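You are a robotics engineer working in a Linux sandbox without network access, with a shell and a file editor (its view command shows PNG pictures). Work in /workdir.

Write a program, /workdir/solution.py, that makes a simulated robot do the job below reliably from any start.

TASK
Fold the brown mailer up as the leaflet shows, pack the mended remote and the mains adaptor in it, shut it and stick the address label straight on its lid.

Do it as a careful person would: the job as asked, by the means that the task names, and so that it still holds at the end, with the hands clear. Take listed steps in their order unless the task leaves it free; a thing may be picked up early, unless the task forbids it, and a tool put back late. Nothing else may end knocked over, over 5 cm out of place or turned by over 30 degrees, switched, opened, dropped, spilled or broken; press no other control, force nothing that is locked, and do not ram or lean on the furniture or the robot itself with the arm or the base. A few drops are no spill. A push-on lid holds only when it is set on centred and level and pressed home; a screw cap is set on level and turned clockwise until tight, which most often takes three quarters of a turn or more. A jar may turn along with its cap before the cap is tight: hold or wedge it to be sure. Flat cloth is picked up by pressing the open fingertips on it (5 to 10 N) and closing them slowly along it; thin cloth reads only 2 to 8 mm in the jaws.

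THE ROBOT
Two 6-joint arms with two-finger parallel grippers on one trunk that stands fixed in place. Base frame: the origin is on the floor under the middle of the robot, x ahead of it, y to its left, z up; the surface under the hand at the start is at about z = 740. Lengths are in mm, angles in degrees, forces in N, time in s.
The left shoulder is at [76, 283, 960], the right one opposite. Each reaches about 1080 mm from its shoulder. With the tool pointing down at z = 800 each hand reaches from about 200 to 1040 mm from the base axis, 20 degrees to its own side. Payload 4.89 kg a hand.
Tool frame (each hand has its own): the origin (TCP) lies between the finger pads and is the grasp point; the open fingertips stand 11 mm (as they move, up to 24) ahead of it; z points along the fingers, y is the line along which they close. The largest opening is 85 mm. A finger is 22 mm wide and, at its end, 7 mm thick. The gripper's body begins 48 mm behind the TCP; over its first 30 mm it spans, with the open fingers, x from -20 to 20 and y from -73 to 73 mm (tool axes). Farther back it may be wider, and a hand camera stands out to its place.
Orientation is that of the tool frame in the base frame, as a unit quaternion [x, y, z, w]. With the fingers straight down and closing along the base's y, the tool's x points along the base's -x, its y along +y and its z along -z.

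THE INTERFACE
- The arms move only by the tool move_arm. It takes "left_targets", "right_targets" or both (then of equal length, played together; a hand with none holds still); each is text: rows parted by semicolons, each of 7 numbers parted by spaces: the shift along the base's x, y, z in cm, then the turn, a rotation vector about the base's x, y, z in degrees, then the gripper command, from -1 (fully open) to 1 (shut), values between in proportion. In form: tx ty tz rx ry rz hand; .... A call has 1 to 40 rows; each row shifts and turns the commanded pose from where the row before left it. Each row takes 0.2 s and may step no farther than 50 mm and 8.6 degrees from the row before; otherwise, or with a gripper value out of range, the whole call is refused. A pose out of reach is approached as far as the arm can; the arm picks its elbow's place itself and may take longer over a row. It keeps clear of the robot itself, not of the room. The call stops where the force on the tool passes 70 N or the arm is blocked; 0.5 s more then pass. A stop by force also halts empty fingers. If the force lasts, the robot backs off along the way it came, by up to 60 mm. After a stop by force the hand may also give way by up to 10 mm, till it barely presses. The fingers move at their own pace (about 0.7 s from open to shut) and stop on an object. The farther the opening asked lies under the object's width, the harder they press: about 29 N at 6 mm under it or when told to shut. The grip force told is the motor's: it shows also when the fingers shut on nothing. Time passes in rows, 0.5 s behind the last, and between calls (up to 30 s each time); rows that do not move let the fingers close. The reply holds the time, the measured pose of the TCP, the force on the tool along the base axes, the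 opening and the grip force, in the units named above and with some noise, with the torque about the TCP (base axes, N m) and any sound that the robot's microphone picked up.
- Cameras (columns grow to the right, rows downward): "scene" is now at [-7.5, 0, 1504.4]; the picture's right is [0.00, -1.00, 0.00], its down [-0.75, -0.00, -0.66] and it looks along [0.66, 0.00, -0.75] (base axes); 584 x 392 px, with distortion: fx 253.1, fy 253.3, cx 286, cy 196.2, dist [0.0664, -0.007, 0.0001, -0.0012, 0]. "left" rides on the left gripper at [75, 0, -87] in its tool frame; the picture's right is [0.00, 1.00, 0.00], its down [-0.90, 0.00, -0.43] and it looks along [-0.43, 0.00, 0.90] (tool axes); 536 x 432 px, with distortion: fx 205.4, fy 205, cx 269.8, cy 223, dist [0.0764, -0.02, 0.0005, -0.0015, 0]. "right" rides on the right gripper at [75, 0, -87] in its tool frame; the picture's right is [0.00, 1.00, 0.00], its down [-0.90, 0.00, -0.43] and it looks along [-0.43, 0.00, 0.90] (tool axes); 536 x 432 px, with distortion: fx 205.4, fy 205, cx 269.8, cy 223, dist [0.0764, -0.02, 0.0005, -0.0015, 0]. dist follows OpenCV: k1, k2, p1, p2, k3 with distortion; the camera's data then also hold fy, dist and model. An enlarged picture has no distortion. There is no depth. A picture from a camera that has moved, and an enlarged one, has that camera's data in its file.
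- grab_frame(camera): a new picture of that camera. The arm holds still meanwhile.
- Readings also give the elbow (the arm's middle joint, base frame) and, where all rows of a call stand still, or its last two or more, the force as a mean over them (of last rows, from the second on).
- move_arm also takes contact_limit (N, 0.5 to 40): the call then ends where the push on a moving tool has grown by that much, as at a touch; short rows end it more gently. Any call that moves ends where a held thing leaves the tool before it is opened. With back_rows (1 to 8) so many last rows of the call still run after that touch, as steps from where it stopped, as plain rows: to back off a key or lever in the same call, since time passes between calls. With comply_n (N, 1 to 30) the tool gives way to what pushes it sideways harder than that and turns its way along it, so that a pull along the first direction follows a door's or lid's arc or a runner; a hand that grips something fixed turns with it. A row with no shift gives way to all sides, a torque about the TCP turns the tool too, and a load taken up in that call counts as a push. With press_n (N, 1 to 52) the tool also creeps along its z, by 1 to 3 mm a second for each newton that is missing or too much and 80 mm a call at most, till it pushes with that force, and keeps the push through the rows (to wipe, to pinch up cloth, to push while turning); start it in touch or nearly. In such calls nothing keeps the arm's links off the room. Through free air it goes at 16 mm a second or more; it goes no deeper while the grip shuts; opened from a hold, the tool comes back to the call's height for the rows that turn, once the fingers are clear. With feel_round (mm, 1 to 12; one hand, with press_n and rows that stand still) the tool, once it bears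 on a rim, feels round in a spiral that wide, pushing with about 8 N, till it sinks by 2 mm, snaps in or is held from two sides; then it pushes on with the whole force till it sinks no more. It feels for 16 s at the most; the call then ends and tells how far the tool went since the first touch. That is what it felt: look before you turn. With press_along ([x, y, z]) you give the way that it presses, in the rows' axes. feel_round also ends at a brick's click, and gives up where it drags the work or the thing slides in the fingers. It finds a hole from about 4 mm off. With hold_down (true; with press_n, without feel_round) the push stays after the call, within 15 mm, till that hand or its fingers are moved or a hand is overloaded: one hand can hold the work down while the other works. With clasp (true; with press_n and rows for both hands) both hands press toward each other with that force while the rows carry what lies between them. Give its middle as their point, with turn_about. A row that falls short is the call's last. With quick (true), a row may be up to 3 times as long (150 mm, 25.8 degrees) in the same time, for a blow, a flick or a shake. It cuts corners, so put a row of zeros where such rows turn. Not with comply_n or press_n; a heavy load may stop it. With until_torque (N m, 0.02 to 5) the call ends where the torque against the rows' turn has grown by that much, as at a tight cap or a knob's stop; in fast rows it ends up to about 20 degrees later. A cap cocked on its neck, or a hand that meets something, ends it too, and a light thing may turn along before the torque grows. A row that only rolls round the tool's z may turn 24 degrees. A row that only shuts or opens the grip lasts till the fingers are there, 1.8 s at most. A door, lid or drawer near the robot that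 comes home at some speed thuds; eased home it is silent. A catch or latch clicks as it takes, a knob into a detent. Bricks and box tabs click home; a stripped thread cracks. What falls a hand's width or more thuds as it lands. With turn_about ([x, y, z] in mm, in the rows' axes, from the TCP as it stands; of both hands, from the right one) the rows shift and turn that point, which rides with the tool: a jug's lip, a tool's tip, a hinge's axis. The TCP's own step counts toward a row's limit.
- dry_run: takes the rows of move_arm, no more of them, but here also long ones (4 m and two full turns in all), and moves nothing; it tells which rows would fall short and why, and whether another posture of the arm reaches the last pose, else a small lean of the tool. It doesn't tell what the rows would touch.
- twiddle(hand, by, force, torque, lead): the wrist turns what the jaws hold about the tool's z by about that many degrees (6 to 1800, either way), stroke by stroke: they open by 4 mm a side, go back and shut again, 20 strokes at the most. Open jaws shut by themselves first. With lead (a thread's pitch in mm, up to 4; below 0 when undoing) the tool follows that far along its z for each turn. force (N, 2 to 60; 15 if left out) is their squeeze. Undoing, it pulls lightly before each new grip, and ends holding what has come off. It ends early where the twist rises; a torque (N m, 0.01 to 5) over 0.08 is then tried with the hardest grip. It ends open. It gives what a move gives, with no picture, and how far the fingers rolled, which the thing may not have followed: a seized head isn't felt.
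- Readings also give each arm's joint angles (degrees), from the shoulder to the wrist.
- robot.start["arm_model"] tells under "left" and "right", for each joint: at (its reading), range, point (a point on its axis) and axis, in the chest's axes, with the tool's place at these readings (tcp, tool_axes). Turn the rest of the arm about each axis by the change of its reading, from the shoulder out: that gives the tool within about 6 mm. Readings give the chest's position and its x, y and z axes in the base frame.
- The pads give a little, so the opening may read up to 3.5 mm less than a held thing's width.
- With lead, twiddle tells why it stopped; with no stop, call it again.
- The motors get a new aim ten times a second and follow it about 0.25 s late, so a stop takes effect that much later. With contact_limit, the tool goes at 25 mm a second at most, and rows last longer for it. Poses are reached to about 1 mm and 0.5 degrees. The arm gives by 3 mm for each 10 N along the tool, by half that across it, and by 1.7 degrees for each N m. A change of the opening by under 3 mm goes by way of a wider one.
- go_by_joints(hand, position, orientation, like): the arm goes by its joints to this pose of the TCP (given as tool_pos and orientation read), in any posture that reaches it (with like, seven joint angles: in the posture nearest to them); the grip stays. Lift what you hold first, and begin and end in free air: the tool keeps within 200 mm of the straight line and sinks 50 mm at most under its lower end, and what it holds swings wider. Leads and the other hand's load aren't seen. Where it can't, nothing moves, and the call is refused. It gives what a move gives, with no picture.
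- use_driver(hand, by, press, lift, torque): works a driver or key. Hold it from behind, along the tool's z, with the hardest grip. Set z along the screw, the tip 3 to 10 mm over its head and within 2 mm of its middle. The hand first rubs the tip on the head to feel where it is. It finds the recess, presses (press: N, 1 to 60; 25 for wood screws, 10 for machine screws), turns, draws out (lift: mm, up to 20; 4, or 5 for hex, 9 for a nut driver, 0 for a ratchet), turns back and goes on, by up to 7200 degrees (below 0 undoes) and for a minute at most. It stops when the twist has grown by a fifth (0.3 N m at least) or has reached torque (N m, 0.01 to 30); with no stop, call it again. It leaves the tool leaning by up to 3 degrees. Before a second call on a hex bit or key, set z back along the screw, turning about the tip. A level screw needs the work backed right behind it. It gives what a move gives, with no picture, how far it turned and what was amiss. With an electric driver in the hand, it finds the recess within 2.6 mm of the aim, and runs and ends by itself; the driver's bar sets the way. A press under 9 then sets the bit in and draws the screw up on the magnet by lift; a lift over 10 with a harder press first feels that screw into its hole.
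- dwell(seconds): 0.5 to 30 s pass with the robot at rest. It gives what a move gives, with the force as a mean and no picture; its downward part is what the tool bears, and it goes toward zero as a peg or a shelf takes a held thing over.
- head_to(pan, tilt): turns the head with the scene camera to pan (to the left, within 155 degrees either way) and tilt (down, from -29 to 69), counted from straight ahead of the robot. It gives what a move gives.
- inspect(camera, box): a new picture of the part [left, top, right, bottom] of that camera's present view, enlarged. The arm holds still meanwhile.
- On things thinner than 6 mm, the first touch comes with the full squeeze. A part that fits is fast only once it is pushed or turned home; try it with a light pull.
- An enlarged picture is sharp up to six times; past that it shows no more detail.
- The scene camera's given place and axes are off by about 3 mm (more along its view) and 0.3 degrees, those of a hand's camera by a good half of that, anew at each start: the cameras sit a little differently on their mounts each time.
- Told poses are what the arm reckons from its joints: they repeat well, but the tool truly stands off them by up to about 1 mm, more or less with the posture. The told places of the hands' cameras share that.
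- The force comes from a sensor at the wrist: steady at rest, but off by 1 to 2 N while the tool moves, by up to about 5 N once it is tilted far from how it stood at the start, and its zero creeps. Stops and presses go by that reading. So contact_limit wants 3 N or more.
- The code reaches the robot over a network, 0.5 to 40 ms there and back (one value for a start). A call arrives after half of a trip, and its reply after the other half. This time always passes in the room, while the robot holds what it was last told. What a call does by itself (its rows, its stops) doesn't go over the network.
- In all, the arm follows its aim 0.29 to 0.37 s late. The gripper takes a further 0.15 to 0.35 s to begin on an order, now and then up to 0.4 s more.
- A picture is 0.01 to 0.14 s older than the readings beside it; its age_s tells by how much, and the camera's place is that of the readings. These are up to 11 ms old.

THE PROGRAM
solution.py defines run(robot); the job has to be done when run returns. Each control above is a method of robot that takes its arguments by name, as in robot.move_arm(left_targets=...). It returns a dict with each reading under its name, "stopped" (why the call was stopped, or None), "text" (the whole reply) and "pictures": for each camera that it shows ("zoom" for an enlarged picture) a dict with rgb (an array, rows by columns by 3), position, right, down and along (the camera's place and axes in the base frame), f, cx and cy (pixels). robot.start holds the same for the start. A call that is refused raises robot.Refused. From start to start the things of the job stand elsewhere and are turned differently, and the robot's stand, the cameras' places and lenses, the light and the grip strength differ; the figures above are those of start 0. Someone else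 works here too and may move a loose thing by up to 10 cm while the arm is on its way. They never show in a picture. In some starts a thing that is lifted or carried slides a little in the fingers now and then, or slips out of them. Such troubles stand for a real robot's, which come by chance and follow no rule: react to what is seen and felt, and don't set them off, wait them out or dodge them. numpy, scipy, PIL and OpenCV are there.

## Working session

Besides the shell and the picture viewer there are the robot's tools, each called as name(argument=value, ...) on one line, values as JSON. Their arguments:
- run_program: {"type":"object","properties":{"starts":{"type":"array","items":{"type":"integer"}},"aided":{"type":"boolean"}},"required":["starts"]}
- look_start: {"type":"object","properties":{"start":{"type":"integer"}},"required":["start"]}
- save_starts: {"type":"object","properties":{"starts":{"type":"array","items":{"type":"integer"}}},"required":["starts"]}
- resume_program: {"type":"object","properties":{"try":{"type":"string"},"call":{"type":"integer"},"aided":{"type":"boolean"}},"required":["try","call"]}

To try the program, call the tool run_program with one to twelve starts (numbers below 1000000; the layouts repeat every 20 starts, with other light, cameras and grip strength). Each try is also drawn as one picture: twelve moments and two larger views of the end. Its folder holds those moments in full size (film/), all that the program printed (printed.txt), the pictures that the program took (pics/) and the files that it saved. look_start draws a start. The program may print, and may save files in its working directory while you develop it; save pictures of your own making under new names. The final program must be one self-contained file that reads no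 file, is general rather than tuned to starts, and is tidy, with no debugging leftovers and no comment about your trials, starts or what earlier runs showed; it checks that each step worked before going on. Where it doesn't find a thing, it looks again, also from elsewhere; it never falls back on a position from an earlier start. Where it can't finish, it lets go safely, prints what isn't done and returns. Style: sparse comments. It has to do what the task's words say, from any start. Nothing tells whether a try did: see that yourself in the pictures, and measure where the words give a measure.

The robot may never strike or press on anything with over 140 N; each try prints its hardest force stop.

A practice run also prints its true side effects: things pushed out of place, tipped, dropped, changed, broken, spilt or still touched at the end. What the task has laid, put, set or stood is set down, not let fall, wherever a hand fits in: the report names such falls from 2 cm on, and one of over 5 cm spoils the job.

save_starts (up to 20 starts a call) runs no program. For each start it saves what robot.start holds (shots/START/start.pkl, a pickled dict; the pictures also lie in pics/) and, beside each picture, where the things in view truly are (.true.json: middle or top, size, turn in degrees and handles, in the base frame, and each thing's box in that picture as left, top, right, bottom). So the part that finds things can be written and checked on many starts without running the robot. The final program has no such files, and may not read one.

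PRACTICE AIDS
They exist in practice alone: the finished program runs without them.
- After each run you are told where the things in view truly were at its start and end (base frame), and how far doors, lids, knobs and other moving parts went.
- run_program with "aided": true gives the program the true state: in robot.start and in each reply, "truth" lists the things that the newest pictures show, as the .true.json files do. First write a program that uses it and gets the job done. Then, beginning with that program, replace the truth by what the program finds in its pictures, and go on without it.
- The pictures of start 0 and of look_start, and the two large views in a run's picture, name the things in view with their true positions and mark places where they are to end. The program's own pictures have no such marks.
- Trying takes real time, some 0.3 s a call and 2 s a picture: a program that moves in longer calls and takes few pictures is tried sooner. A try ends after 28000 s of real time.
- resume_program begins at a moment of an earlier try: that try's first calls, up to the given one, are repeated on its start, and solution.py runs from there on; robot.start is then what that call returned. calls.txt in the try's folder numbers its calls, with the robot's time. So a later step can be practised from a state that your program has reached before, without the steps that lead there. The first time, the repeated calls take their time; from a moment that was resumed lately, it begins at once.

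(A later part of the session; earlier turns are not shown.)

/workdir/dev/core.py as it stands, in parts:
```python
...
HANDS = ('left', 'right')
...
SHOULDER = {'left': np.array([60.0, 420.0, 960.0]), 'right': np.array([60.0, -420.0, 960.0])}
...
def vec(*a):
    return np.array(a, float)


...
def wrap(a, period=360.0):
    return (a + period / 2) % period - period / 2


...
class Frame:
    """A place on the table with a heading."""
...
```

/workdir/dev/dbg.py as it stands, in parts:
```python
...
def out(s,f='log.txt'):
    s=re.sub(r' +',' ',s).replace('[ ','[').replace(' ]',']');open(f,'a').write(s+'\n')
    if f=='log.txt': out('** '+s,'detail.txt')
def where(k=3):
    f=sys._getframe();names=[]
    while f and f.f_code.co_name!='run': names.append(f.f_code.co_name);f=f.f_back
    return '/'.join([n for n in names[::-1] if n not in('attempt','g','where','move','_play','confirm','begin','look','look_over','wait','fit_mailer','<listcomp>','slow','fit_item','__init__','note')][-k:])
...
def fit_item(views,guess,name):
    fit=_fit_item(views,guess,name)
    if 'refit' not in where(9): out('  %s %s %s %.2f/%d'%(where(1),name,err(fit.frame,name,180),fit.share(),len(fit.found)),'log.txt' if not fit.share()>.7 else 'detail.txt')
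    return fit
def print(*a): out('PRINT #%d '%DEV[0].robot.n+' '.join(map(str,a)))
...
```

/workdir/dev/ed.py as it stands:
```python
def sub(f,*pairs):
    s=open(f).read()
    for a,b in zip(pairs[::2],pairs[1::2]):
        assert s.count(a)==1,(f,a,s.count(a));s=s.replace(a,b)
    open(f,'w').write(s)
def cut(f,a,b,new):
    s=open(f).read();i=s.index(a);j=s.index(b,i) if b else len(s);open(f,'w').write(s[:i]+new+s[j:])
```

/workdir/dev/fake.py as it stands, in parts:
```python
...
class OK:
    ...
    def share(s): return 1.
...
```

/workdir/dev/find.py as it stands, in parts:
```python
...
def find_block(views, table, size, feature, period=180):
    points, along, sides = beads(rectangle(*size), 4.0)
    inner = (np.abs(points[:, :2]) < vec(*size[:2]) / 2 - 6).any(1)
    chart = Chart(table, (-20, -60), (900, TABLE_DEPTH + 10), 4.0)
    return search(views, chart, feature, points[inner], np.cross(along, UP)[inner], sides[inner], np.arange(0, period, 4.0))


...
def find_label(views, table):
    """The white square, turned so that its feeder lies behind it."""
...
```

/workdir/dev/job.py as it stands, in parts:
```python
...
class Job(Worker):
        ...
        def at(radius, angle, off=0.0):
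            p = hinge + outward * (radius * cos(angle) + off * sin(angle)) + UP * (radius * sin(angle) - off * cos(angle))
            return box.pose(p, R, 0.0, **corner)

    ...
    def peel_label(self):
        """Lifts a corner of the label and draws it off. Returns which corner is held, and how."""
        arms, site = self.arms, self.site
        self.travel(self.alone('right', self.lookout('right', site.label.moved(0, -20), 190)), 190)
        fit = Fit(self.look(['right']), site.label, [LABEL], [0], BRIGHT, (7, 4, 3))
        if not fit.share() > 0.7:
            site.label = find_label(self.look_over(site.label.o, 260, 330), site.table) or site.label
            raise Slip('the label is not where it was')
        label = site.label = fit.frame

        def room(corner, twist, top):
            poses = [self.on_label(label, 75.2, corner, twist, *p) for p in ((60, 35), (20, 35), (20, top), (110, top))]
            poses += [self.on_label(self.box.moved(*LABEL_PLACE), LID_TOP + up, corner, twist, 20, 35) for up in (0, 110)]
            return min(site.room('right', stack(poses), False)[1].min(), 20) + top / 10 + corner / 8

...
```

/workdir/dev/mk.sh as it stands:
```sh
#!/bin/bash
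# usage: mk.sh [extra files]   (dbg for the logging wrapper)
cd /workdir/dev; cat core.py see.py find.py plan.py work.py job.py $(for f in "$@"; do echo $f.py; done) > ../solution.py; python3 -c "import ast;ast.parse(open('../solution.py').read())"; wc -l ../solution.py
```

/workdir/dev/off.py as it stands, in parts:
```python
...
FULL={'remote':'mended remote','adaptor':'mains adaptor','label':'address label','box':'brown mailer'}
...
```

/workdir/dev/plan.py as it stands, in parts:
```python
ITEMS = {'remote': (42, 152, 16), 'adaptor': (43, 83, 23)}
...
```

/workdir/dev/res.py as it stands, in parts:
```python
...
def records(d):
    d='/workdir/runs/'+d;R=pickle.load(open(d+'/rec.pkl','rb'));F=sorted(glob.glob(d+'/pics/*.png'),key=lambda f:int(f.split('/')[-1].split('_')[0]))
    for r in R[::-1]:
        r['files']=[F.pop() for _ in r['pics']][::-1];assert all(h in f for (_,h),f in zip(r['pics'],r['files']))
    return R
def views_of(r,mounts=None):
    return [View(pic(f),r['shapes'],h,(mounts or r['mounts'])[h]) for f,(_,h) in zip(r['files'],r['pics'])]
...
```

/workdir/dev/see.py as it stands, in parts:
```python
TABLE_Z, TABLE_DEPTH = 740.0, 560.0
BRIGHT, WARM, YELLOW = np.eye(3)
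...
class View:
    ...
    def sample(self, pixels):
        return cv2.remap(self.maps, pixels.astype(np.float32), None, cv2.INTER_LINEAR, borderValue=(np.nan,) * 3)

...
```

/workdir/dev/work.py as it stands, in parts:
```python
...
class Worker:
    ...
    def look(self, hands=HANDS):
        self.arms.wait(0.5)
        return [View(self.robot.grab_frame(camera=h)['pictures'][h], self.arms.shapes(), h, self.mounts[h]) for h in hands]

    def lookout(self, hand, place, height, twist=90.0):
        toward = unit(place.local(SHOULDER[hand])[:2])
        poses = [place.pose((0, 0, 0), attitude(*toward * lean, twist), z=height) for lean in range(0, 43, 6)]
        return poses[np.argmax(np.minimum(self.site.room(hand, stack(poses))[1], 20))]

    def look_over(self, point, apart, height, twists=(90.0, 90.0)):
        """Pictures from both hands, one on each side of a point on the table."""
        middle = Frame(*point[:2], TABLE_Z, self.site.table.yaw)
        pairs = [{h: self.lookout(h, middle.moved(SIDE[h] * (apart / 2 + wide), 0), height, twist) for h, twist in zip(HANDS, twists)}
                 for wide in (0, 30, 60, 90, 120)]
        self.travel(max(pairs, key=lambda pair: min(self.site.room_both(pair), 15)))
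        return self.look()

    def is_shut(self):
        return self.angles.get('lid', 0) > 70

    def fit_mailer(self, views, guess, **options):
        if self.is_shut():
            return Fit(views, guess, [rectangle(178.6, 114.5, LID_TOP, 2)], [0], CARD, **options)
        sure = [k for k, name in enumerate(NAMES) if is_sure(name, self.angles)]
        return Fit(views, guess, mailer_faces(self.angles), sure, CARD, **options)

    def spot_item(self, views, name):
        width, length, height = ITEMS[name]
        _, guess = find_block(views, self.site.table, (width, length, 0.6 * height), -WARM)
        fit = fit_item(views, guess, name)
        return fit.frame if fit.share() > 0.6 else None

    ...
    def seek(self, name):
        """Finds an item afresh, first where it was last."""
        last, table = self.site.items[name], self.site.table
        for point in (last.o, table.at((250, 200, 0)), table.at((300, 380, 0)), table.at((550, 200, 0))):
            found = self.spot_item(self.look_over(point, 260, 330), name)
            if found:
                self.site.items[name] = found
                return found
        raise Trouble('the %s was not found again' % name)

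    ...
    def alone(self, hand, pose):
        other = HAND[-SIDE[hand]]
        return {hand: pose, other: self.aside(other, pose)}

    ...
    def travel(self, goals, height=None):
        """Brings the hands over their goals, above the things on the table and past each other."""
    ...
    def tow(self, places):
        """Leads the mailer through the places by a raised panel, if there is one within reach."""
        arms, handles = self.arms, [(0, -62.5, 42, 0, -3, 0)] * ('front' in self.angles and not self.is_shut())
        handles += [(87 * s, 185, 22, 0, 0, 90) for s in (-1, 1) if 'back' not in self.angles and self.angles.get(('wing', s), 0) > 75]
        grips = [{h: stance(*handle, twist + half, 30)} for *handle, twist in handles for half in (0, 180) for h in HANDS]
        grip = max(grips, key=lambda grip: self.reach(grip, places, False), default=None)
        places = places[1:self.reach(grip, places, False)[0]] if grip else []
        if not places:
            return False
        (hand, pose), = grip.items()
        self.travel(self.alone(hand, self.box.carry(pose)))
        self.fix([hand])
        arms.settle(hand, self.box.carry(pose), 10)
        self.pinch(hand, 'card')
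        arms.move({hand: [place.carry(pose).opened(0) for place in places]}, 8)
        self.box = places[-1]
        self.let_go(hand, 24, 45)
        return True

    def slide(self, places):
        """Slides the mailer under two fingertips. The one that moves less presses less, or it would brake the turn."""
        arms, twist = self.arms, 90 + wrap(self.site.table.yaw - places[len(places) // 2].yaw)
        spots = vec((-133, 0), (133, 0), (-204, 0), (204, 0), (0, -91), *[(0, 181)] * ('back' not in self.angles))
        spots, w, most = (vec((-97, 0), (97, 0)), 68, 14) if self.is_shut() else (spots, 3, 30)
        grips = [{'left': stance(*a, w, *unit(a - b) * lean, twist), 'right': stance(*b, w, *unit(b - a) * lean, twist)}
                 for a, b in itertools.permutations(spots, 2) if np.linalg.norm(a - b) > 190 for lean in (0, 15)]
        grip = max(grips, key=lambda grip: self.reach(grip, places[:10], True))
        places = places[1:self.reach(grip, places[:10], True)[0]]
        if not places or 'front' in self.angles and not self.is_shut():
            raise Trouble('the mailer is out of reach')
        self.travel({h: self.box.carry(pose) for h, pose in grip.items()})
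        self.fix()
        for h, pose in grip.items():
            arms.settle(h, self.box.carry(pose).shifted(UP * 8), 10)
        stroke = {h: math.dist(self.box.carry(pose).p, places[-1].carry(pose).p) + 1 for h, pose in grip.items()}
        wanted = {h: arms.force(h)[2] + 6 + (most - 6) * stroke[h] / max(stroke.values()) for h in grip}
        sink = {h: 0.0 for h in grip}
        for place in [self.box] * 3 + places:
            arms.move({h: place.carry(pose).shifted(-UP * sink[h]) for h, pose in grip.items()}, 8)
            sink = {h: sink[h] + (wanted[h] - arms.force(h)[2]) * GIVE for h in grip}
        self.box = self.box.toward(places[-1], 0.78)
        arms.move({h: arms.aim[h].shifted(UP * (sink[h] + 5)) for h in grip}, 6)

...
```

```bash
cd /workdir/dev; python3 - <<'E'
from ed import *
sub('work.py','''    def is_shut(self):''','''    def glance(self, point, height):
        """A picture of a point on the table from the nearer hand."""
        hand = min(HANDS, key=lambda h: math.dist(SHOULDER[h][:2], point[:2]))
        self.travel(self.alone(hand, self.lookout(hand, Frame(*point[:2], TABLE_Z, self.site.table.yaw), height)))
        return self.look([hand])

    def is_shut(self):''',
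"""        for point in (last.o, table.at((250, 200, 0)), table.at((300, 380, 0)), table.at((550, 200, 0))):
            found = self.spot_item(self.look_over(point, 260, 330), name)
""","""        for point in (last.o, *table.at(((200, 150, 0), (200, 380, 0), (400, 300, 0), (600, 150, 0), (650, 300, 0)))):
            found = self.spot_item(self.glance(point, 300), name)
""",
"        if not places or 'front' in self.angles and not self.is_shut():\n","        if not places or self.is_open_box():\n",
"[(0, -62.5, 42, 0, -3, 0)] * ('front' in self.angles and not self.is_shut())","[(0, -62.5, 42, 0, -3, 0)] * self.is_open_box()",
"    def fit_mailer(self","    def is_open_box(self):\n        return 'front' in self.angles and not self.is_shut()\n\n    def fit_mailer(self")
sub('job.py',"find_label(self.look_over(site.label.o, 260, 330), site.table)","find_label(self.glance(site.label.o, 300), site.table)")
E
cat off.py; cat > t26.py <<'E'
from off import *
import random
random.seed(1)
for d in sys.argv[1:]:
    R=records(d);table=Frame(*R[-1]['table']);o=d
    cands=[]
    for r in R:
        for k,(n,h) in enumerate(r['pics']):
            p,Rm,g=r['tools'][h];hit=p+Rm[:,2]*(740-p[2])/Rm[2,2]
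            if p[2]<1000 or r['load']: continue
            for name in ('remote','adaptor','label'):
                t=r['truth'].get(FULL[name])
                if t and np.linalg.norm(hit[:2]-t['centre'][:2])<230 and np.linalg.norm(vec(*t['centre'][:2])-r['box'][:2] if r['box'] else 999)>90: cands.append((r,k,name,t,np.linalg.norm(hit[:2]-t['centre'][:2])))
    for r,k,name,t,dist in random.sample(cands,min(7,len(cands))):
        v=[views_of(r)[k]]
        if name=='label': f=find_label(v,table);sh=1
        else:
            w,l,hh=ITEMS[name];_,g=find_block(v,table,(w,l,.6*hh),-WARM);fit=fit_item(v,g,name);f=fit.frame;sh=fit.share()
        o+=' | %s d%d %s'%(name[0],dist,'none' if f is None else 'e%d/%d s%.2f'%(np.linalg.norm(f.o[:2]-t['centre'][:2]),wrap(f.yaw-t['yaw'],360 if name=='label' else 180),sh))
    print(o,flush=True)
E
(timeout 200 python3 t26.py 068_start40 068_start41 068_start42 068_start44 068_start45 & timeout 200 python3 t26.py 068_start47 068_start52 068_start55 068_start59 071_start43; wait) 2>&1 | cut -c1-260 | tail -20
```

```text
# offline access to recorded looks
import sys,pickle,time
sys.path.insert(0,'/workdir/dev')
exec(''.join(open('/workdir/dev/%s.py'%n).read() for n in('core','see','find','plan','work','job','res')))
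from mont import mont
np.set_printoptions(precision=1,suppress=True,linewidth=200)
FULL={'remote':'mended remote','adaptor':'mains adaptor','label':'address label','box':'brown mailer'}
def true(r,n='box'):
    t=r['truth'].get(FULL[n]);return t and Frame(*t['centre'][:2],740.,t['yaw'])
def err(f,t,per=360): return '%s%+.1f'%(f.local(t.o)[:2],wrap(t.yaw-f.yaw,per)) if t and f else '-'
KEY={'front':'fW','back':'bW','lid':'Lid','flap':'T'}
for s_,n_ in((-1,'L'),(1,'R')): KEY.update({('wing',s_):n_+'Lidw',('wall',s_):n_+'oW',('top',s_):n_+'Wt',('inner',s_):n_+'iW',('ear',s_,-1):n_+'fE',('ear',s_,1):n_+'bE'})
def true_angles(r): return {k:r['ang'].get(v,0) for k,v in KEY.items()}
def draw(f,view,frame=None,faces=(),scale=2,crop=None):
    im=cv2.resize(np.array(Image.open(f).convert('RGB')),None,fx=scale,fy=scale,interpolation=cv2.INTER_CUBIC)
    for face in faces:
        o=np.vstack([np.linspace(a,b,5) for a,b in zip(face,np.roll(face,-1,0))])
        cv2.polylines(im,[np.round(((view.pixels(frame.at(o))+.5)*scale-.5)*16).astype(np.int32)],True,(0,255,0),1,cv2.LINE_AA,4)
    if crop:
        c=(view.pixels(frame.at((0,20,40)))*scale).astype(int);im=np.pad(im,((crop,crop),(crop,crop),(0,0)))[max(0,c[1]):max(0,c[1])+2*crop,max(0,c[0]):max(0,c[0])+2*crop]
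    return im
def sheet(ims,cols):
    h=max(i.shape[0] for i in ims);w=max(i.shape[1] for i in ims);S=np.zeros((h*-(-len(ims)//cols),w*cols,3),np.uint8)
    for k,i in enumerate(ims): S[k//cols*h:k//cols*h+i.shape[0],k%cols*w:k%cols*w+i.shape[1]]=i
    Image.fromarray(S).save('/workdir/pics/m.jpg',quality=88)
068_start47 | l d192 e1/0 s1.00 | a d178 e5/0 s0.93 | r d174 e3/0 s0.99 | a d225 e3/0 s0.95 | a d211 e131/45 s0.29 | a d157 e9/-27 s0.33 | a d34 e1/0 s0.84
068_start40 | a d146 e2/0 s0.96 | a d220 e2/-1 s0.76 | l d108 e4/0 s1.00 | r d195 e2/0 s0.97 | r d201 e3/0 s0.97 | a d181 e3/-1 s0.93 | r d195 e2/0 s0.99
068_start41 | a d196 e1/0 s0.87 | a d212 e1/1 s0.91 | l d195 e1/0 s1.00 | l d134 e1/0 s1.00 | r d155 e3/0 s1.00 | l d211 e1/0 s1.00 | r d129 e5/0 s0.99
068_start52 | r d199 e1/0 s0.98 | a d219 e21/-30 s0.17 | a d229 e20/-42 s0.14 | r d187 e3/0 s0.99 | a d188 e2/0 s0.80 | r d154 e0/0 s0.90 | r d132 e3/0 s0.98
068_start42 | a d207 e612/-16 s0.19 | a d204 e609/-16 s0.15 | r d98 e1/0 s0.98 | a d163 e2/1 s0.81 | a d201 e13/-40 s0.09 | a d185 e0/-1 s0.94 | a d208 e609/-16 s0.14
068_start55 | r d193 e0/0 s0.98 | r d192 e1/0 s0.99 | r d135 e0/0 s0.97 | r d133 e1/0 s0.90 | a d212 e3/-2 s0.91 | r d161 e0/0 s0.86 | r d129 e0/0 s0.85
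068_start44 | r d180 e0/0 s0.95 | r d177 e0/0 s0.95 | r d179 e0/0 s0.94 | r d182 e0/0 s0.94 | a d88 e3/0 s0.88 | r d181 e0/0 s0.97 | a d187 e198/75 s0.30
068_start59 | r d202 e2/0 s0.98 | a d211 e1/0 s0.91 | a d215 e2/0 s0.96 | l d188 e2/-89 s1.00 | r d150 e1/0 s0.99 | r d222 e514/-84 s0.18 | r d225 e518/-77 s0.22
071_start43 | l d191 e4/0 s1.00 | r d193 e1/0 s0.97 | l d98 e2/0 s1.00
068_start45 | a d186 e11/-35 s0.24 | a d183 e8/-35 s0.24 | r d123 e2/0 s0.99 | a d188 e17/-43 s0.08 | a d186 e9/-40 s0.15 | a d165 e2/1 s0.94 | a d186 e15/-43 s0.07
```

```bash
cd /workdir/dev; python3 - <<'E'
from ed import *
sub('job.py',"""            site.label = find_label(self.glance(site.label.o, 300), site.table) or site.label
""","""            found = find_label(self.glance(site.label.o, 300), site.table) or site.label
            site.label = Frame(*found.o, site.label.yaw + wrap(found.yaw - site.label.yaw, 90))
""")
sub('dbg.py',"if k=='dry_run' and 'fall short' in r['text']: out('  dry #%d %s %s'%(s.n,where(),re.sub(r'(, \\d+)+','',r['text'])[:110]))","if k=='dry_run' and 'fall short' in r['text']: out('  dry #%d %s %s'%(s.n,where(),re.sub(r'(, \\d+)+','',r['text'])[:110]),'detail.txt')")
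E
./mk.sh dbg; python3 -m pyflakes ../solution.py 2>&1 | head; timeout 200 python3 fake.py 9; mkdir -p ../bak/dev_run076; cp *.py ../bak/dev_run076/
```

```text
1795 ../solution.py
python3.13: No module named pyflakes
9 t1311 cpu63 p0:r309 p0:a381 s0 t3 t5 t7 {}
```

run_program(starts=[83,89,92,93,80,84,81,85,86,90,94,98], aided=true)

```text
start 83: the program ran to its end; ended at 5 s after 15 calls; force stops 0; side effects: none; picture: runs/076_start83/film.png
truly, at the start (base frame, mm): brown mailer middle [406.0, -357.0, 741.0], turned -128.0 degrees; mended remote middle [281.0, -109.0, 748.0], turned 95.0 degrees; brown mailer inside top [409.0, -359.0, 743.0], turned -128.0 degrees; mains adaptor middle [654.0, -196.0, 751.0], turned 176.0 degrees; address label middle [394.0, -762.0, 815.0], turned -55.0 degrees; brown mailer left inner wall middle [531.0, -195.0, 741.0], turned to 0.0 degrees (shut 90.0, open 0.0); brown mailer right back ear middle [402.0, -510.0, 741.0], turned to 0.0 degrees (shut 90.0, open 0.0); brown mailer left front ear middle [410.0, -204.0, 741.0], turned to -0.0 degrees (shut 90.0, open 0.0); brown mailer right lid wing middle [481.0, -558.0, 741.0], turned to 0.0 degrees (shut 90.0, open 0.0); brown mailer left wall top middle [509.0, -223.0, 741.0], turned to 0.0 degrees (shut 90.0, open 0.0); brown mailer left outer wall middle [487.0, -251.0, 741.0], turned to -0.0 degrees (shut 90.0, open 0.0); brown mailer right outer wall middle [325.0, -463.0, 741.0], turned to -0.0 degrees (shut 90.0, open 0.0); brown mailer back wall middle [479.0, -413.0, 741.0], turned to -0.0 degrees (shut 90.0, open 0.0); brown mailer lid middle [550.0, -468.0, 741.0], turned to -0.0 degrees (shut 90.0, open 0.0); brown mailer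 right wall top middle [303.0, -491.0, 741.0], turned to 0.0 degrees (shut 90.0, open 0.0); brown mailer right inner wall middle [281.0, -519.0, 741.0], turned to 0.0 degrees (shut 90.0, open 0.0)
truly, at the end (base frame, mm): brown mailer middle [406.0, -357.0, 741.0], turned -128.0 degrees; mended remote middle [281.0, -109.0, 748.0], turned 95.0 degrees; brown mailer inside top [409.0, -359.0, 743.0], turned -128.0 degrees; mains adaptor middle [654.0, -196.0, 751.0], turned 176.0 degrees; address label middle [394.0, -762.0, 815.0], turned -55.0 degrees; brown mailer front wall middle [334.0, -301.0, 741.0], turned to 0.0 degrees (shut 90.0, open 0.0); brown mailer left lid wing middle [620.0, -378.0, 741.0], turned to 0.0 degrees (shut 90.0, open 0.0); brown mailer left front ear middle [410.0, -204.0, 741.0], turned to -0.0 degrees (shut 90.0, open 0.0); brown mailer tuck flap middle [618.0, -520.0, 741.0], turned to -0.0 degrees (shut 90.0, open 0.0); brown mailer right front ear middle [259.0, -400.0, 741.0], turned to -0.0 degrees (shut 90.0, open 0.0); brown mailer lid middle [550.0, -468.0, 741.0], turned to -0.0 degrees (shut 90.0, open 0.0); brown mailer left outer wall middle [487.0, -251.0, 741.0], turned to -0.0 degrees (shut 90.0, open 0.0); brown mailer left wall top middle [509.0, -223.0, 741.0], turned to 0.0 degrees (shut 90.0, open 0.0); brown mailer right outer wall middle [325.0, -463.0, 741.0], turned to -0.0 degrees (shut 90.0, open 0.0); brown mailer back wall middle [479.0, -413.0, 741.0], turned to -0.0 degrees (shut 90.0, open 0.0); brown mailer left back ear middle [553.0, -314.0, 741.0], turned to 0.0 degrees (shut 90.0, open 0.0)
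truly, parts that move: brown mailer left inner wall turns from 90 (shut) to 0 (open) degrees: 0 at the start, 0 to 0 on the way, 0 at the end; brown mailer right back ear turns from 90 (shut) to 0 (open) degrees: 0 at the start, 0 to 0 on the way, 0 at the end; brown mailer left front ear turns from 90 (shut) to 0 (open) degrees: -0 at the start, -0 to -0 on the way, -0 at the end; brown mailer right lid wing turns from 90 (shut) to 0 (open) degrees: 0 at the start, 0 to 0 on the way, 0 at the end; brown mailer left wall top turns from 90 (shut) to 0 (open) degrees: 0 at the start, 0 to 0 on the way, 0 at the end; brown mailer left outer wall turns from 90 (shut) to 0 (open) degrees: -0 at the start, -0 to -0 on the way, -0 at the end; brown mailer right outer wall turns from 90 (shut) to 0 (open) degrees: -0 at the start, -0 to -0 on the way, -0 at the end; brown mailer back wall turns from 90 (shut) to 0 (open) degrees: -0 at the start, -0 to -0 on the way, -0 at the end

start 89: the program ran to its end; ended at 1291 s after 674 calls; force stops 1, the hardest at 70 N; side effects: none; picture: runs/076_start89/film.png
truly, at the start (base frame, mm): brown mailer middle [434.0, -466.0, 741.0], turned -73.0 degrees; mended remote middle [278.0, -122.0, 748.0], turned 44.0 degrees; brown mailer inside top [438.0, -465.0, 743.0], turned -73.0 degrees; mains adaptor middle [435.0, -133.0, 751.0], turned 104.0 degrees; address label middle [450.0, -798.0, 815.0], turned -75.0 degrees; brown mailer right outer wall middle [474.0, -594.0, 741.0], turned to -0.0 degrees (shut 90.0, open 0.0); brown mailer right front ear middle [385.0, -611.0, 741.0], turned to -0.0 degrees (shut 90.0, open 0.0); brown mailer front wall middle [347.0, -493.0, 741.0], turned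 to 0.0 degrees (shut 90.0, open 0.0); brown mailer right wall top middle [485.0, -628.0, 741.0], turned to 0.0 degrees (shut 90.0, open 0.0); brown mailer right back ear middle [557.0, -557.0, 741.0], turned to 0.0 degrees (shut 90.0, open 0.0); brown mailer back wall middle [522.0, -439.0, 741.0], turned to -0.0 degrees (shut 90.0, open 0.0); brown mailer right inner wall middle [495.0, -661.0, 741.0], turned to 0.0 degrees (shut 90.0, open 0.0); brown mailer left outer wall middle [395.0, -339.0, 741.0], turned to -0.0 degrees (shut 90.0, open 0.0); brown mailer left front ear middle [311.0, -375.0, 741.0], turned to -0.0 degrees (shut 90.0, open 0.0); brown mailer left inner wall middle [373.0, -271.0, 741.0], turned to 0.0 degrees (shut 90.0, open 0.0); brown mailer right lid wing middle [642.0, -520.0, 741.0], turned to 0.0 degrees (shut 90.0, open 0.0)
truly, at the end (base frame, mm): address label middle [400.0, -266.0, 806.0], turned -150.0 degrees; brown mailer left wall top middle [503.0, -208.0, 807.0], turned to 89.9 degrees (shut 90.0, open 0.0); brown mailer lid middle [417.0, -255.0, 804.0], turned to 91.2 degrees (shut 90.0, open 0.0); brown mailer left front ear middle [485.0, -177.0, 775.0], turned to 89.5 degrees (shut 90.0, open 0.0); brown mailer front wall middle [387.0, -201.0, 774.0], turned to 85.6 degrees (shut 90.0, open 0.0); brown mailer tuck flap middle [390.0, -206.0, 773.0], turned to 88.4 degrees (shut 90.0, open 0.0); brown mailer left inner wall middle [499.0, -209.0, 775.0], turned to 89.4 degrees (shut 90.0, open 0.0); brown mailer right wall top middle [332.0, -302.0, 807.0], turned to 86.3 degrees (shut 90.0, open 0.0); brown mailer left outer wall middle [505.0, -206.0, 774.0], turned to 89.6 degrees (shut 90.0, open 0.0); brown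 mailer back wall middle [445.0, -306.0, 774.0], turned to 91.1 degrees (shut 90.0, open 0.0); brown mailer right lid wing middle [340.0, -299.0, 780.0], turned to 90.8 degrees (shut 90.0, open 0.0); brown mailer right inner wall middle [335.0, -301.0, 775.0], turned to 93.0 degrees (shut 90.0, open 0.0); brown mailer right outer wall middle [329.0, -304.0, 774.0], turned to 89.6 degrees (shut 90.0, open 0.0); brown mailer right front ear middle [315.0, -272.0, 775.0], turned to 89.5 degrees (shut 90.0, open 0.0)
truly, parts that move: brown mailer right outer wall turns from 90 (shut) to 0 (open) degrees: -0 at the start, -0 to 90.4 on the way, 89.6 at the end; brown mailer right front ear turns from 90 (shut) to 0 (open) degrees: -0 at the start, -10.2 to 150.9 on the way, 89.5 at the end; brown mailer front wall turns from 90 (shut) to 0 (open) degrees: 0 at the start, 0 to 139.8 on the way, 85.6 at the end; brown mailer right wall top turns from 90 (shut) to 0 (open) degrees: 0 at the start, 0 to 87.4 on the way, 86.3 at the end; brown mailer right back ear turns from 90 (shut) to 0 (open) degrees: 0 at the start, -52.9 to 150.8 on the way, 89.5 at the end; brown mailer back wall turns from 90 (shut) to 0 (open) degrees: -0 at the start, -0.2 to 153.4 on the way, 91.1 at the end; brown mailer right inner wall turns from 90 (shut) to 0 (open) degrees: 0 at the start, -0.1 to 118.8 on the way, 93 at the end; brown mailer left outer wall turns from 90 (shut) to 0 (open) degrees: -0 at the start, -0.1 to 90.4 on the way, 89.6 at the end

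start 92: the program ran to its end; ended at 1200 s after 631 calls; force stops 0; side effects: none; picture: runs/076_start92/film.png
truly, at the start (base frame, mm): brown mailer middle [386.0, -367.0, 741.0], turned -58.0 degrees; mended remote middle [326.0, -78.0, 748.0], turned -120.0 degrees; brown mailer inside top [389.0, -365.0, 743.0], turned -58.0 degrees; mains adaptor middle [548.0, -78.0, 751.0], turned 77.0 degrees; address label middle [438.0, -739.0, 815.0], turned -87.0 degrees; brown mailer right inner wall middle [495.0, -540.0, 741.0], turned to 0.0 degrees (shut 90.0, open 0.0); leaflet middle [652.0, -758.0, 882.0], turned -87.0 degrees; brown mailer right wall top middle [476.0, -510.0, 741.0], turned to 0.0 degrees (shut 90.0, open 0.0); brown mailer right outer wall middle [457.0, -480.0, 741.0], turned to -0.0 degrees (shut 90.0, open 0.0); brown mailer left lid wing middle [479.0, -174.0, 741.0], turned to 0.0 degrees (shut 90.0, open 0.0); label feeder middle [475.0, -737.0, 777.0], turned -87.0 degrees; brown mailer right back ear middle [528.0, -424.0, 741.0], turned to 0.0 degrees (shut 90.0, open 0.0); brown mailer tuck flap middle [612.0, -224.0, 741.0], turned to -0.0 degrees (shut 90.0, open 0.0); brown mailer right front ear middle [375.0, -520.0, 741.0], turned to -0.0 degrees (shut 90.0, open 0.0); brown mailer right lid wing middle [600.0, -366.0, 741.0], turned to 0.0 degrees (shut 90.0, open 0.0); brown mailer lid middle [539.0, -270.0, 741.0], turned to -0.0 degrees (shut 90.0, open 0.0)
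truly, at the end (base frame, mm): address label middle [426.0, -248.0, 806.0], turned -153.0 degrees; brown mailer left wall top middle [530.0, -193.0, 807.0], turned to 86.3 degrees (shut 90.0, open 0.0); brown mailer lid middle [444.0, -239.0, 804.0], turned to 91.1 degrees (shut 90.0, open 0.0); brown mailer left front ear middle [514.0, -162.0, 775.0], turned to 89.5 degrees (shut 90.0, open 0.0); brown mailer front wall middle [415.0, -184.0, 774.0], turned to 85.3 degrees (shut 90.0, open 0.0); brown mailer tuck flap middle [417.0, -189.0, 773.0], turned to 88.4 degrees (shut 90.0, open 0.0); brown mailer left inner wall middle [527.0, -194.0, 775.0], turned to 93.1 degrees (shut 90.0, open 0.0); brown mailer right wall top middle [358.0, -284.0, 807.0], turned to 85.1 degrees (shut 90.0, open 0.0); brown mailer left outer wall middle [533.0, -191.0, 774.0], turned to 89.6 degrees (shut 90.0, open 0.0); brown mailer back wall middle [471.0, -290.0, 774.0], turned to 91.2 degrees (shut 90.0, open 0.0); brown mailer right lid wing middle [365.0, -281.0, 780.0], turned to 89.3 degrees (shut 90.0, open 0.0); brown mailer right inner wall middle [361.0, -283.0, 775.0], turned to 94.2 degrees (shut 90.0, open 0.0); brown mailer right outer wall middle [355.0, -286.0, 774.0], turned to 89.6 degrees (shut 90.0, open 0.0); brown mailer right front ear middle [341.0, -253.0, 775.0], turned to 89.5 degrees (shut 90.0, open 0.0); label feeder middle [475.0, -737.0, 777.0], turned -87.0 degrees
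truly, parts that move: brown mailer right inner wall turns from 90 (shut) to 0 (open) degrees: 0 at the start, -0.1 to 110.4 on the way, 94.2 at the end; brown mailer right wall top turns from 90 (shut) to 0 (open) degrees: 0 at the start, 0 to 91.4 on the way, 85.1 at the end; brown mailer right outer wall turns from 90 (shut) to 0 (open) degrees: -0 at the start, -0.1 to 90.4 on the way, 89.6 at the end; brown mailer left lid wing turns from 90 (shut) to 0 (open) degrees: 0 at the start, 0 to 159.5 on the way, 93.4 at the end; brown mailer right back ear turns from 90 (shut) to 0 (open) degrees: 0 at the start, -61.8 to 150 on the way, 89.5 at the end; brown mailer tuck flap turns from 90 (shut) to 0 (open) degrees: -0 at the start, -0 to 97.3 on the way, 88.4 at the end; brown mailer right front ear turns from 90 (shut) to 0 (open) degrees: -0 at the start, -22.2 to 151.1 on the way, 89.5 at the end; brown mailer right lid wing turns from 90 (shut) to 0 (open) degrees: 0 at the start, 0 to 161.3 on the way, 89.3 at the end

start 93: the program ran to its end; ended at 1247 s after 643 calls; force stops 0; side effects: none; picture: runs/076_start93/film.png
truly, at the start (base frame, mm): brown mailer middle [363.0, -378.0, 741.0], turned -59.0 degrees; mended remote middle [424.0, -71.0, 748.0], turned -133.0 degrees; brown mailer inside top [367.0, -375.0, 743.0], turned -59.0 degrees; mains adaptor middle [621.0, -112.0, 751.0], turned 135.0 degrees; address label middle [431.0, -730.0, 815.0], turned -55.0 degrees; label feeder middle [461.0, -709.0, 777.0], turned -55.0 degrees; brown mailer right inner wall middle [469.0, -553.0, 741.0], turned to 0.0 degrees (shut 90.0, open 0.0); leaflet middle [682.0, -758.0, 882.0], turned -83.0 degrees; brown mailer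 right wall top middle [451.0, -522.0, 741.0], turned to 0.0 degrees (shut 90.0, open 0.0); brown mailer right outer wall middle [432.0, -492.0, 741.0], turned to -0.0 degrees (shut 90.0, open 0.0); brown mailer left lid wing middle [460.0, -186.0, 741.0], turned to 0.0 degrees (shut 90.0, open 0.0); brown mailer tuck flap middle [592.0, -239.0, 741.0], turned to -0.0 degrees (shut 90.0, open 0.0); brown mailer right front ear middle [350.0, -530.0, 741.0], turned to -0.0 degrees (shut 90.0, open 0.0); brown mailer right back ear middle [504.0, -437.0, 741.0], turned to 0.0 degrees (shut 90.0, open 0.0); brown mailer lid middle [518.0, -284.0, 741.0], turned to -0.0 degrees (shut 90.0, open 0.0); brown mailer left back ear middle [376.0, -225.0, 741.0], turned to 0.0 degrees (shut 90.0, open 0.0)
truly, at the end (base frame, mm): address label middle [433.0, -231.0, 806.0], turned -149.0 degrees; brown mailer left wall top middle [532.0, -174.0, 807.0], turned to 89.6 degrees (shut 90.0, open 0.0); brown mailer lid middle [448.0, -225.0, 804.0], turned to 91.1 degrees (shut 90.0, open 0.0); brown mailer left front ear middle [514.0, -144.0, 774.0], turned to 89.5 degrees (shut 90.0, open 0.0); brown mailer front wall middle [417.0, -172.0, 774.0], turned to 86.0 degrees (shut 90.0, open 0.0); brown mailer right wall top middle [365.0, -275.0, 807.0], turned to 87.0 degrees (shut 90.0, open 0.0); brown mailer tuck flap middle [419.0, -176.0, 773.0], turned to 88.4 degrees (shut 90.0, open 0.0); brown mailer left inner wall middle [529.0, -176.0, 775.0], turned to 89.8 degrees (shut 90.0, open 0.0); brown mailer left outer wall middle [535.0, -172.0, 774.0], turned to 89.6 degrees (shut 90.0, open 0.0); brown mailer back wall middle [478.0, -274.0, 774.0], turned to 91.2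 degrees (shut 90.0, open 0.0); brown mailer right lid wing middle [372.0, -271.0, 780.0], turned to 90.1 degrees (shut 90.0, open 0.0); brown mailer right inner wall middle [368.0, -273.0, 775.0], turned to 92.3 degrees (shut 90.0, open 0.0); brown mailer right outer wall middle [362.0, -277.0, 774.0], turned to 89.6 degrees (shut 90.0, open 0.0); brown mailer right front ear middle [347.0, -245.0, 774.0], turned to 89.5 degrees (shut 90.0, open 0.0); label feeder middle [461.0, -709.0, 777.0], turned -55.0 degrees
truly, parts that move: brown mailer right inner wall turns from 90 (shut) to 0 (open) degrees: 0 at the start, 0 to 110.1 on the way, 92.3 at the end; brown mailer right wall top turns from 90 (shut) to 0 (open) degrees: 0 at the start, 0 to 93.4 on the way, 87 at the end; brown mailer right outer wall turns from 90 (shut) to 0 (open) degrees: -0 at the start, -0.1 to 90.2 on the way, 89.6 at the end; brown mailer left lid wing turns from 90 (shut) to 0 (open) degrees: 0 at the start, 0 to 159.3 on the way, 89.7 at the end; brown mailer tuck flap turns from 90 (shut) to 0 (open) degrees: -0 at the start, -0 to 101.9 on the way, 88.4 at the end; brown mailer right front ear turns from 90 (shut) to 0 (open) degrees: -0 at the start, -20.4 to 150.6 on the way, 89.5 at the end; brown mailer right back ear turns from 90 (shut) to 0 (open) degrees: 0 at the start, -68.1 to 150.3 on the way, 89.5 at the end; brown mailer lid turns from 90 (shut) to 0 (open) degrees: -0 at the start, -112.5 to 91.2 on the way, 91.1 at the end

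start 80: the program ran to its end; ended at 1083 s after 575 calls; force stops 0; side effects: none; picture: runs/076_start80/film.png
truly, at the start (base frame, mm): brown mailer middle [606.0, 53.0, 741.0], turned -104.0 degrees; mended remote middle [622.0, 327.0, 748.0], turned -84.0 degrees; brown mailer inside top [610.0, 52.0, 743.0], turned -104.0 degrees; mains adaptor middle [760.0, 282.0, 751.0], turned -24.0 degrees; address label middle [665.0, -315.0, 815.0], turned -101.0 degrees; brown mailer right wall top middle [565.0, -111.0, 741.0], turned to 0.0 degrees (shut 90.0, open 0.0); brown mailer right inner wall middle [556.0, -146.0, 741.0], turned to 0.0 degrees (shut 90.0, open 0.0); brown mailer right outer wall middle [573.0, -77.0, 741.0], turned to -0.0 degrees (shut 90.0, open 0.0); brown mailer right front ear middle [488.0, -45.0, 741.0], turned to -0.0 degrees (shut 90.0, open 0.0); brown mailer right back ear middle [663.0, -89.0, 741.0], turned to 0.0 degrees (shut 90.0, open 0.0); brown mailer left front ear middle [548.0, 195.0, 741.0], turned to -0.0 degrees (shut 90.0, open 0.0); brown mailer left inner wall middle [655.0, 252.0, 741.0], turned to 0.0 degrees (shut 90.0, open 0.0); brown mailer left wall top middle [647.0, 217.0, 741.0], turned to 0.0 degrees (shut 90.0, open 0.0); brown mailer left outer wall middle [638.0, 183.0, 741.0], turned to -0.0 degrees (shut 90.0, open 0.0); brown mailer front wall middle [517.0, 75.0, 741.0], turned to 0.0 degrees (shut 90.0, open 0.0); label feeder middle [701.0, -322.0, 777.0], turned -101.0 degrees
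truly, at the end (base frame, mm): brown mailer middle [571.0, 37.0, 741.0], turned -92.0 degrees; address label middle [572.0, 20.0, 806.0], turned -92.0 degrees; brown mailer left wall top middle [573.0, 135.0, 807.0], turned to 87.7 degrees (shut 90.0, open 0.0); brown mailer right wall top middle [568.0, -60.0, 807.0], turned to 85.5 degrees (shut 90.0, open 0.0); brown mailer left lid wing middle [574.0, 125.0, 780.0], turned to 93.1 degrees (shut 90.0, open 0.0); brown mailer right lid wing middle [569.0, -52.0, 780.0], turned to 90.3 degrees (shut 90.0, open 0.0); brown mailer lid middle [571.0, 37.0, 804.0], turned to 91.2 degrees (shut 90.0, open 0.0); brown mailer left outer wall middle [573.0, 138.0, 774.0], turned to 89.6 degrees (shut 90.0, open 0.0); brown mailer left inner wall middle [573.0, 131.0, 775.0], turned to 91.6 degrees (shut 90.0, open 0.0); brown mailer right inner wall middle [568.0, -57.0, 775.0], turned to 93.8 degrees (shut 90.0, open 0.0); brown mailer right outer wall middle [568.0, -64.0, 774.0], turned to 89.6 degrees (shut 90.0, open 0.0); brown mailer left front ear middle [537.0, 136.0, 775.0], turned to 89.5 degrees (shut 90.0, open 0.0); brown mailer right front ear middle [532.0, -59.0, 775.0], turned to 89.5 degrees (shut 90.0, open 0.0); brown mailer back wall middle [629.0, 36.0, 774.0], turned to 91.1 degrees (shut 90.0, open 0.0); brown mailer tuck flap middle [514.0, 39.0, 773.0], turned to 88.3 degrees (shut 90.0, open 0.0); brown mailer front wall middle [508.0, 39.0, 774.0], turned to 84.3 degrees (shut 90.0, open 0.0)
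truly, parts that move: brown mailer right wall top turns from 90 (shut) to 0 (open) degrees: 0 at the start, -0.2 to 90.5 on the way, 85.5 at the end; brown mailer right inner wall turns from 90 (shut) to 0 (open) degrees: 0 at the start, 0 to 107.9 on the way, 93.8 at the end; brown mailer right outer wall turns from 90 (shut) to 0 (open) degrees: -0 at the start, -0 to 90.4 on the way, 89.6 at the end; brown mailer right front ear turns from 90 (shut) to 0 (open) degrees: -0 at the start, -22.8 to 150.1 on the way, 89.5 at the end; brown mailer right back ear turns from 90 (shut) to 0 (open) degrees: 0 at the start, -63.5 to 150.3 on the way, 89.5 at the end; brown mailer left front ear turns from 90 (shut) to 0 (open) degrees: -0 at the start, -22.8 to 150 on the way, 89.5 at the end; brown mailer left inner wall turns from 90 (shut) to 0 (open) degrees: 0 at the start, -0.1 to 110 on the way, 91.6 at the end; brown mailer left wall top turns from 90 (shut) to 0 (open) degrees: 0 at the start, 0 to 92 on the way, 87.7 at the end

start 84: the program ran to its end; ended at 1122 s after 602 calls; force stops 0; side effects: none; picture: runs/076_start84/film.png
truly, at the start (base frame, mm): brown mailer middle [611.0, 32.0, 741.0], turned -108.0 degrees; mended remote middle [547.0, 298.0, 748.0], turned -6.0 degrees; brown mailer inside top [615.0, 30.0, 743.0], turned -108.0 degrees; mains adaptor middle [792.0, 224.0, 751.0], turned -134.0 degrees; address label middle [761.0, -295.0, 815.0], turned -88.0 degrees; brown mailer right back ear middle [659.0, -114.0, 741.0], turned to 0.0 degrees (shut 90.0, open 0.0); brown mailer right lid wing middle [750.0, -132.0, 741.0], turned to 0.0 degrees (shut 90.0, open 0.0); label feeder middle [798.0, -294.0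, 777.0], turned -88.0 degrees; brown mailer right wall top middle [559.0, -130.0, 741.0], turned to 0.0 degrees (shut 90.0, open 0.0); brown mailer right inner wall middle [549.0, -163.0, 741.0], turned to 0.0 degrees (shut 90.0, open 0.0); brown mailer right outer wall middle [570.0, -95.0, 741.0], turned to -0.0 degrees (shut 90.0, open 0.0); brown mailer left inner wall middle [674.0, 226.0, 741.0], turned to 0.0 degrees (shut 90.0, open 0.0); brown mailer back wall middle [699.0, 4.0, 741.0], turned to -0.0 degrees (shut 90.0, open 0.0); brown mailer left wall top middle [663.0, 193.0, 741.0], turned to 0.0 degrees (shut 90.0, open 0.0); brown mailer left front ear middle [563.0, 177.0, 741.0], turned to -0.0 degrees (shut 90.0, open 0.0); brown mailer lid middle [784.0, -24.0, 741.0], turned to -0.0 degrees (shut 90.0, open 0.0)
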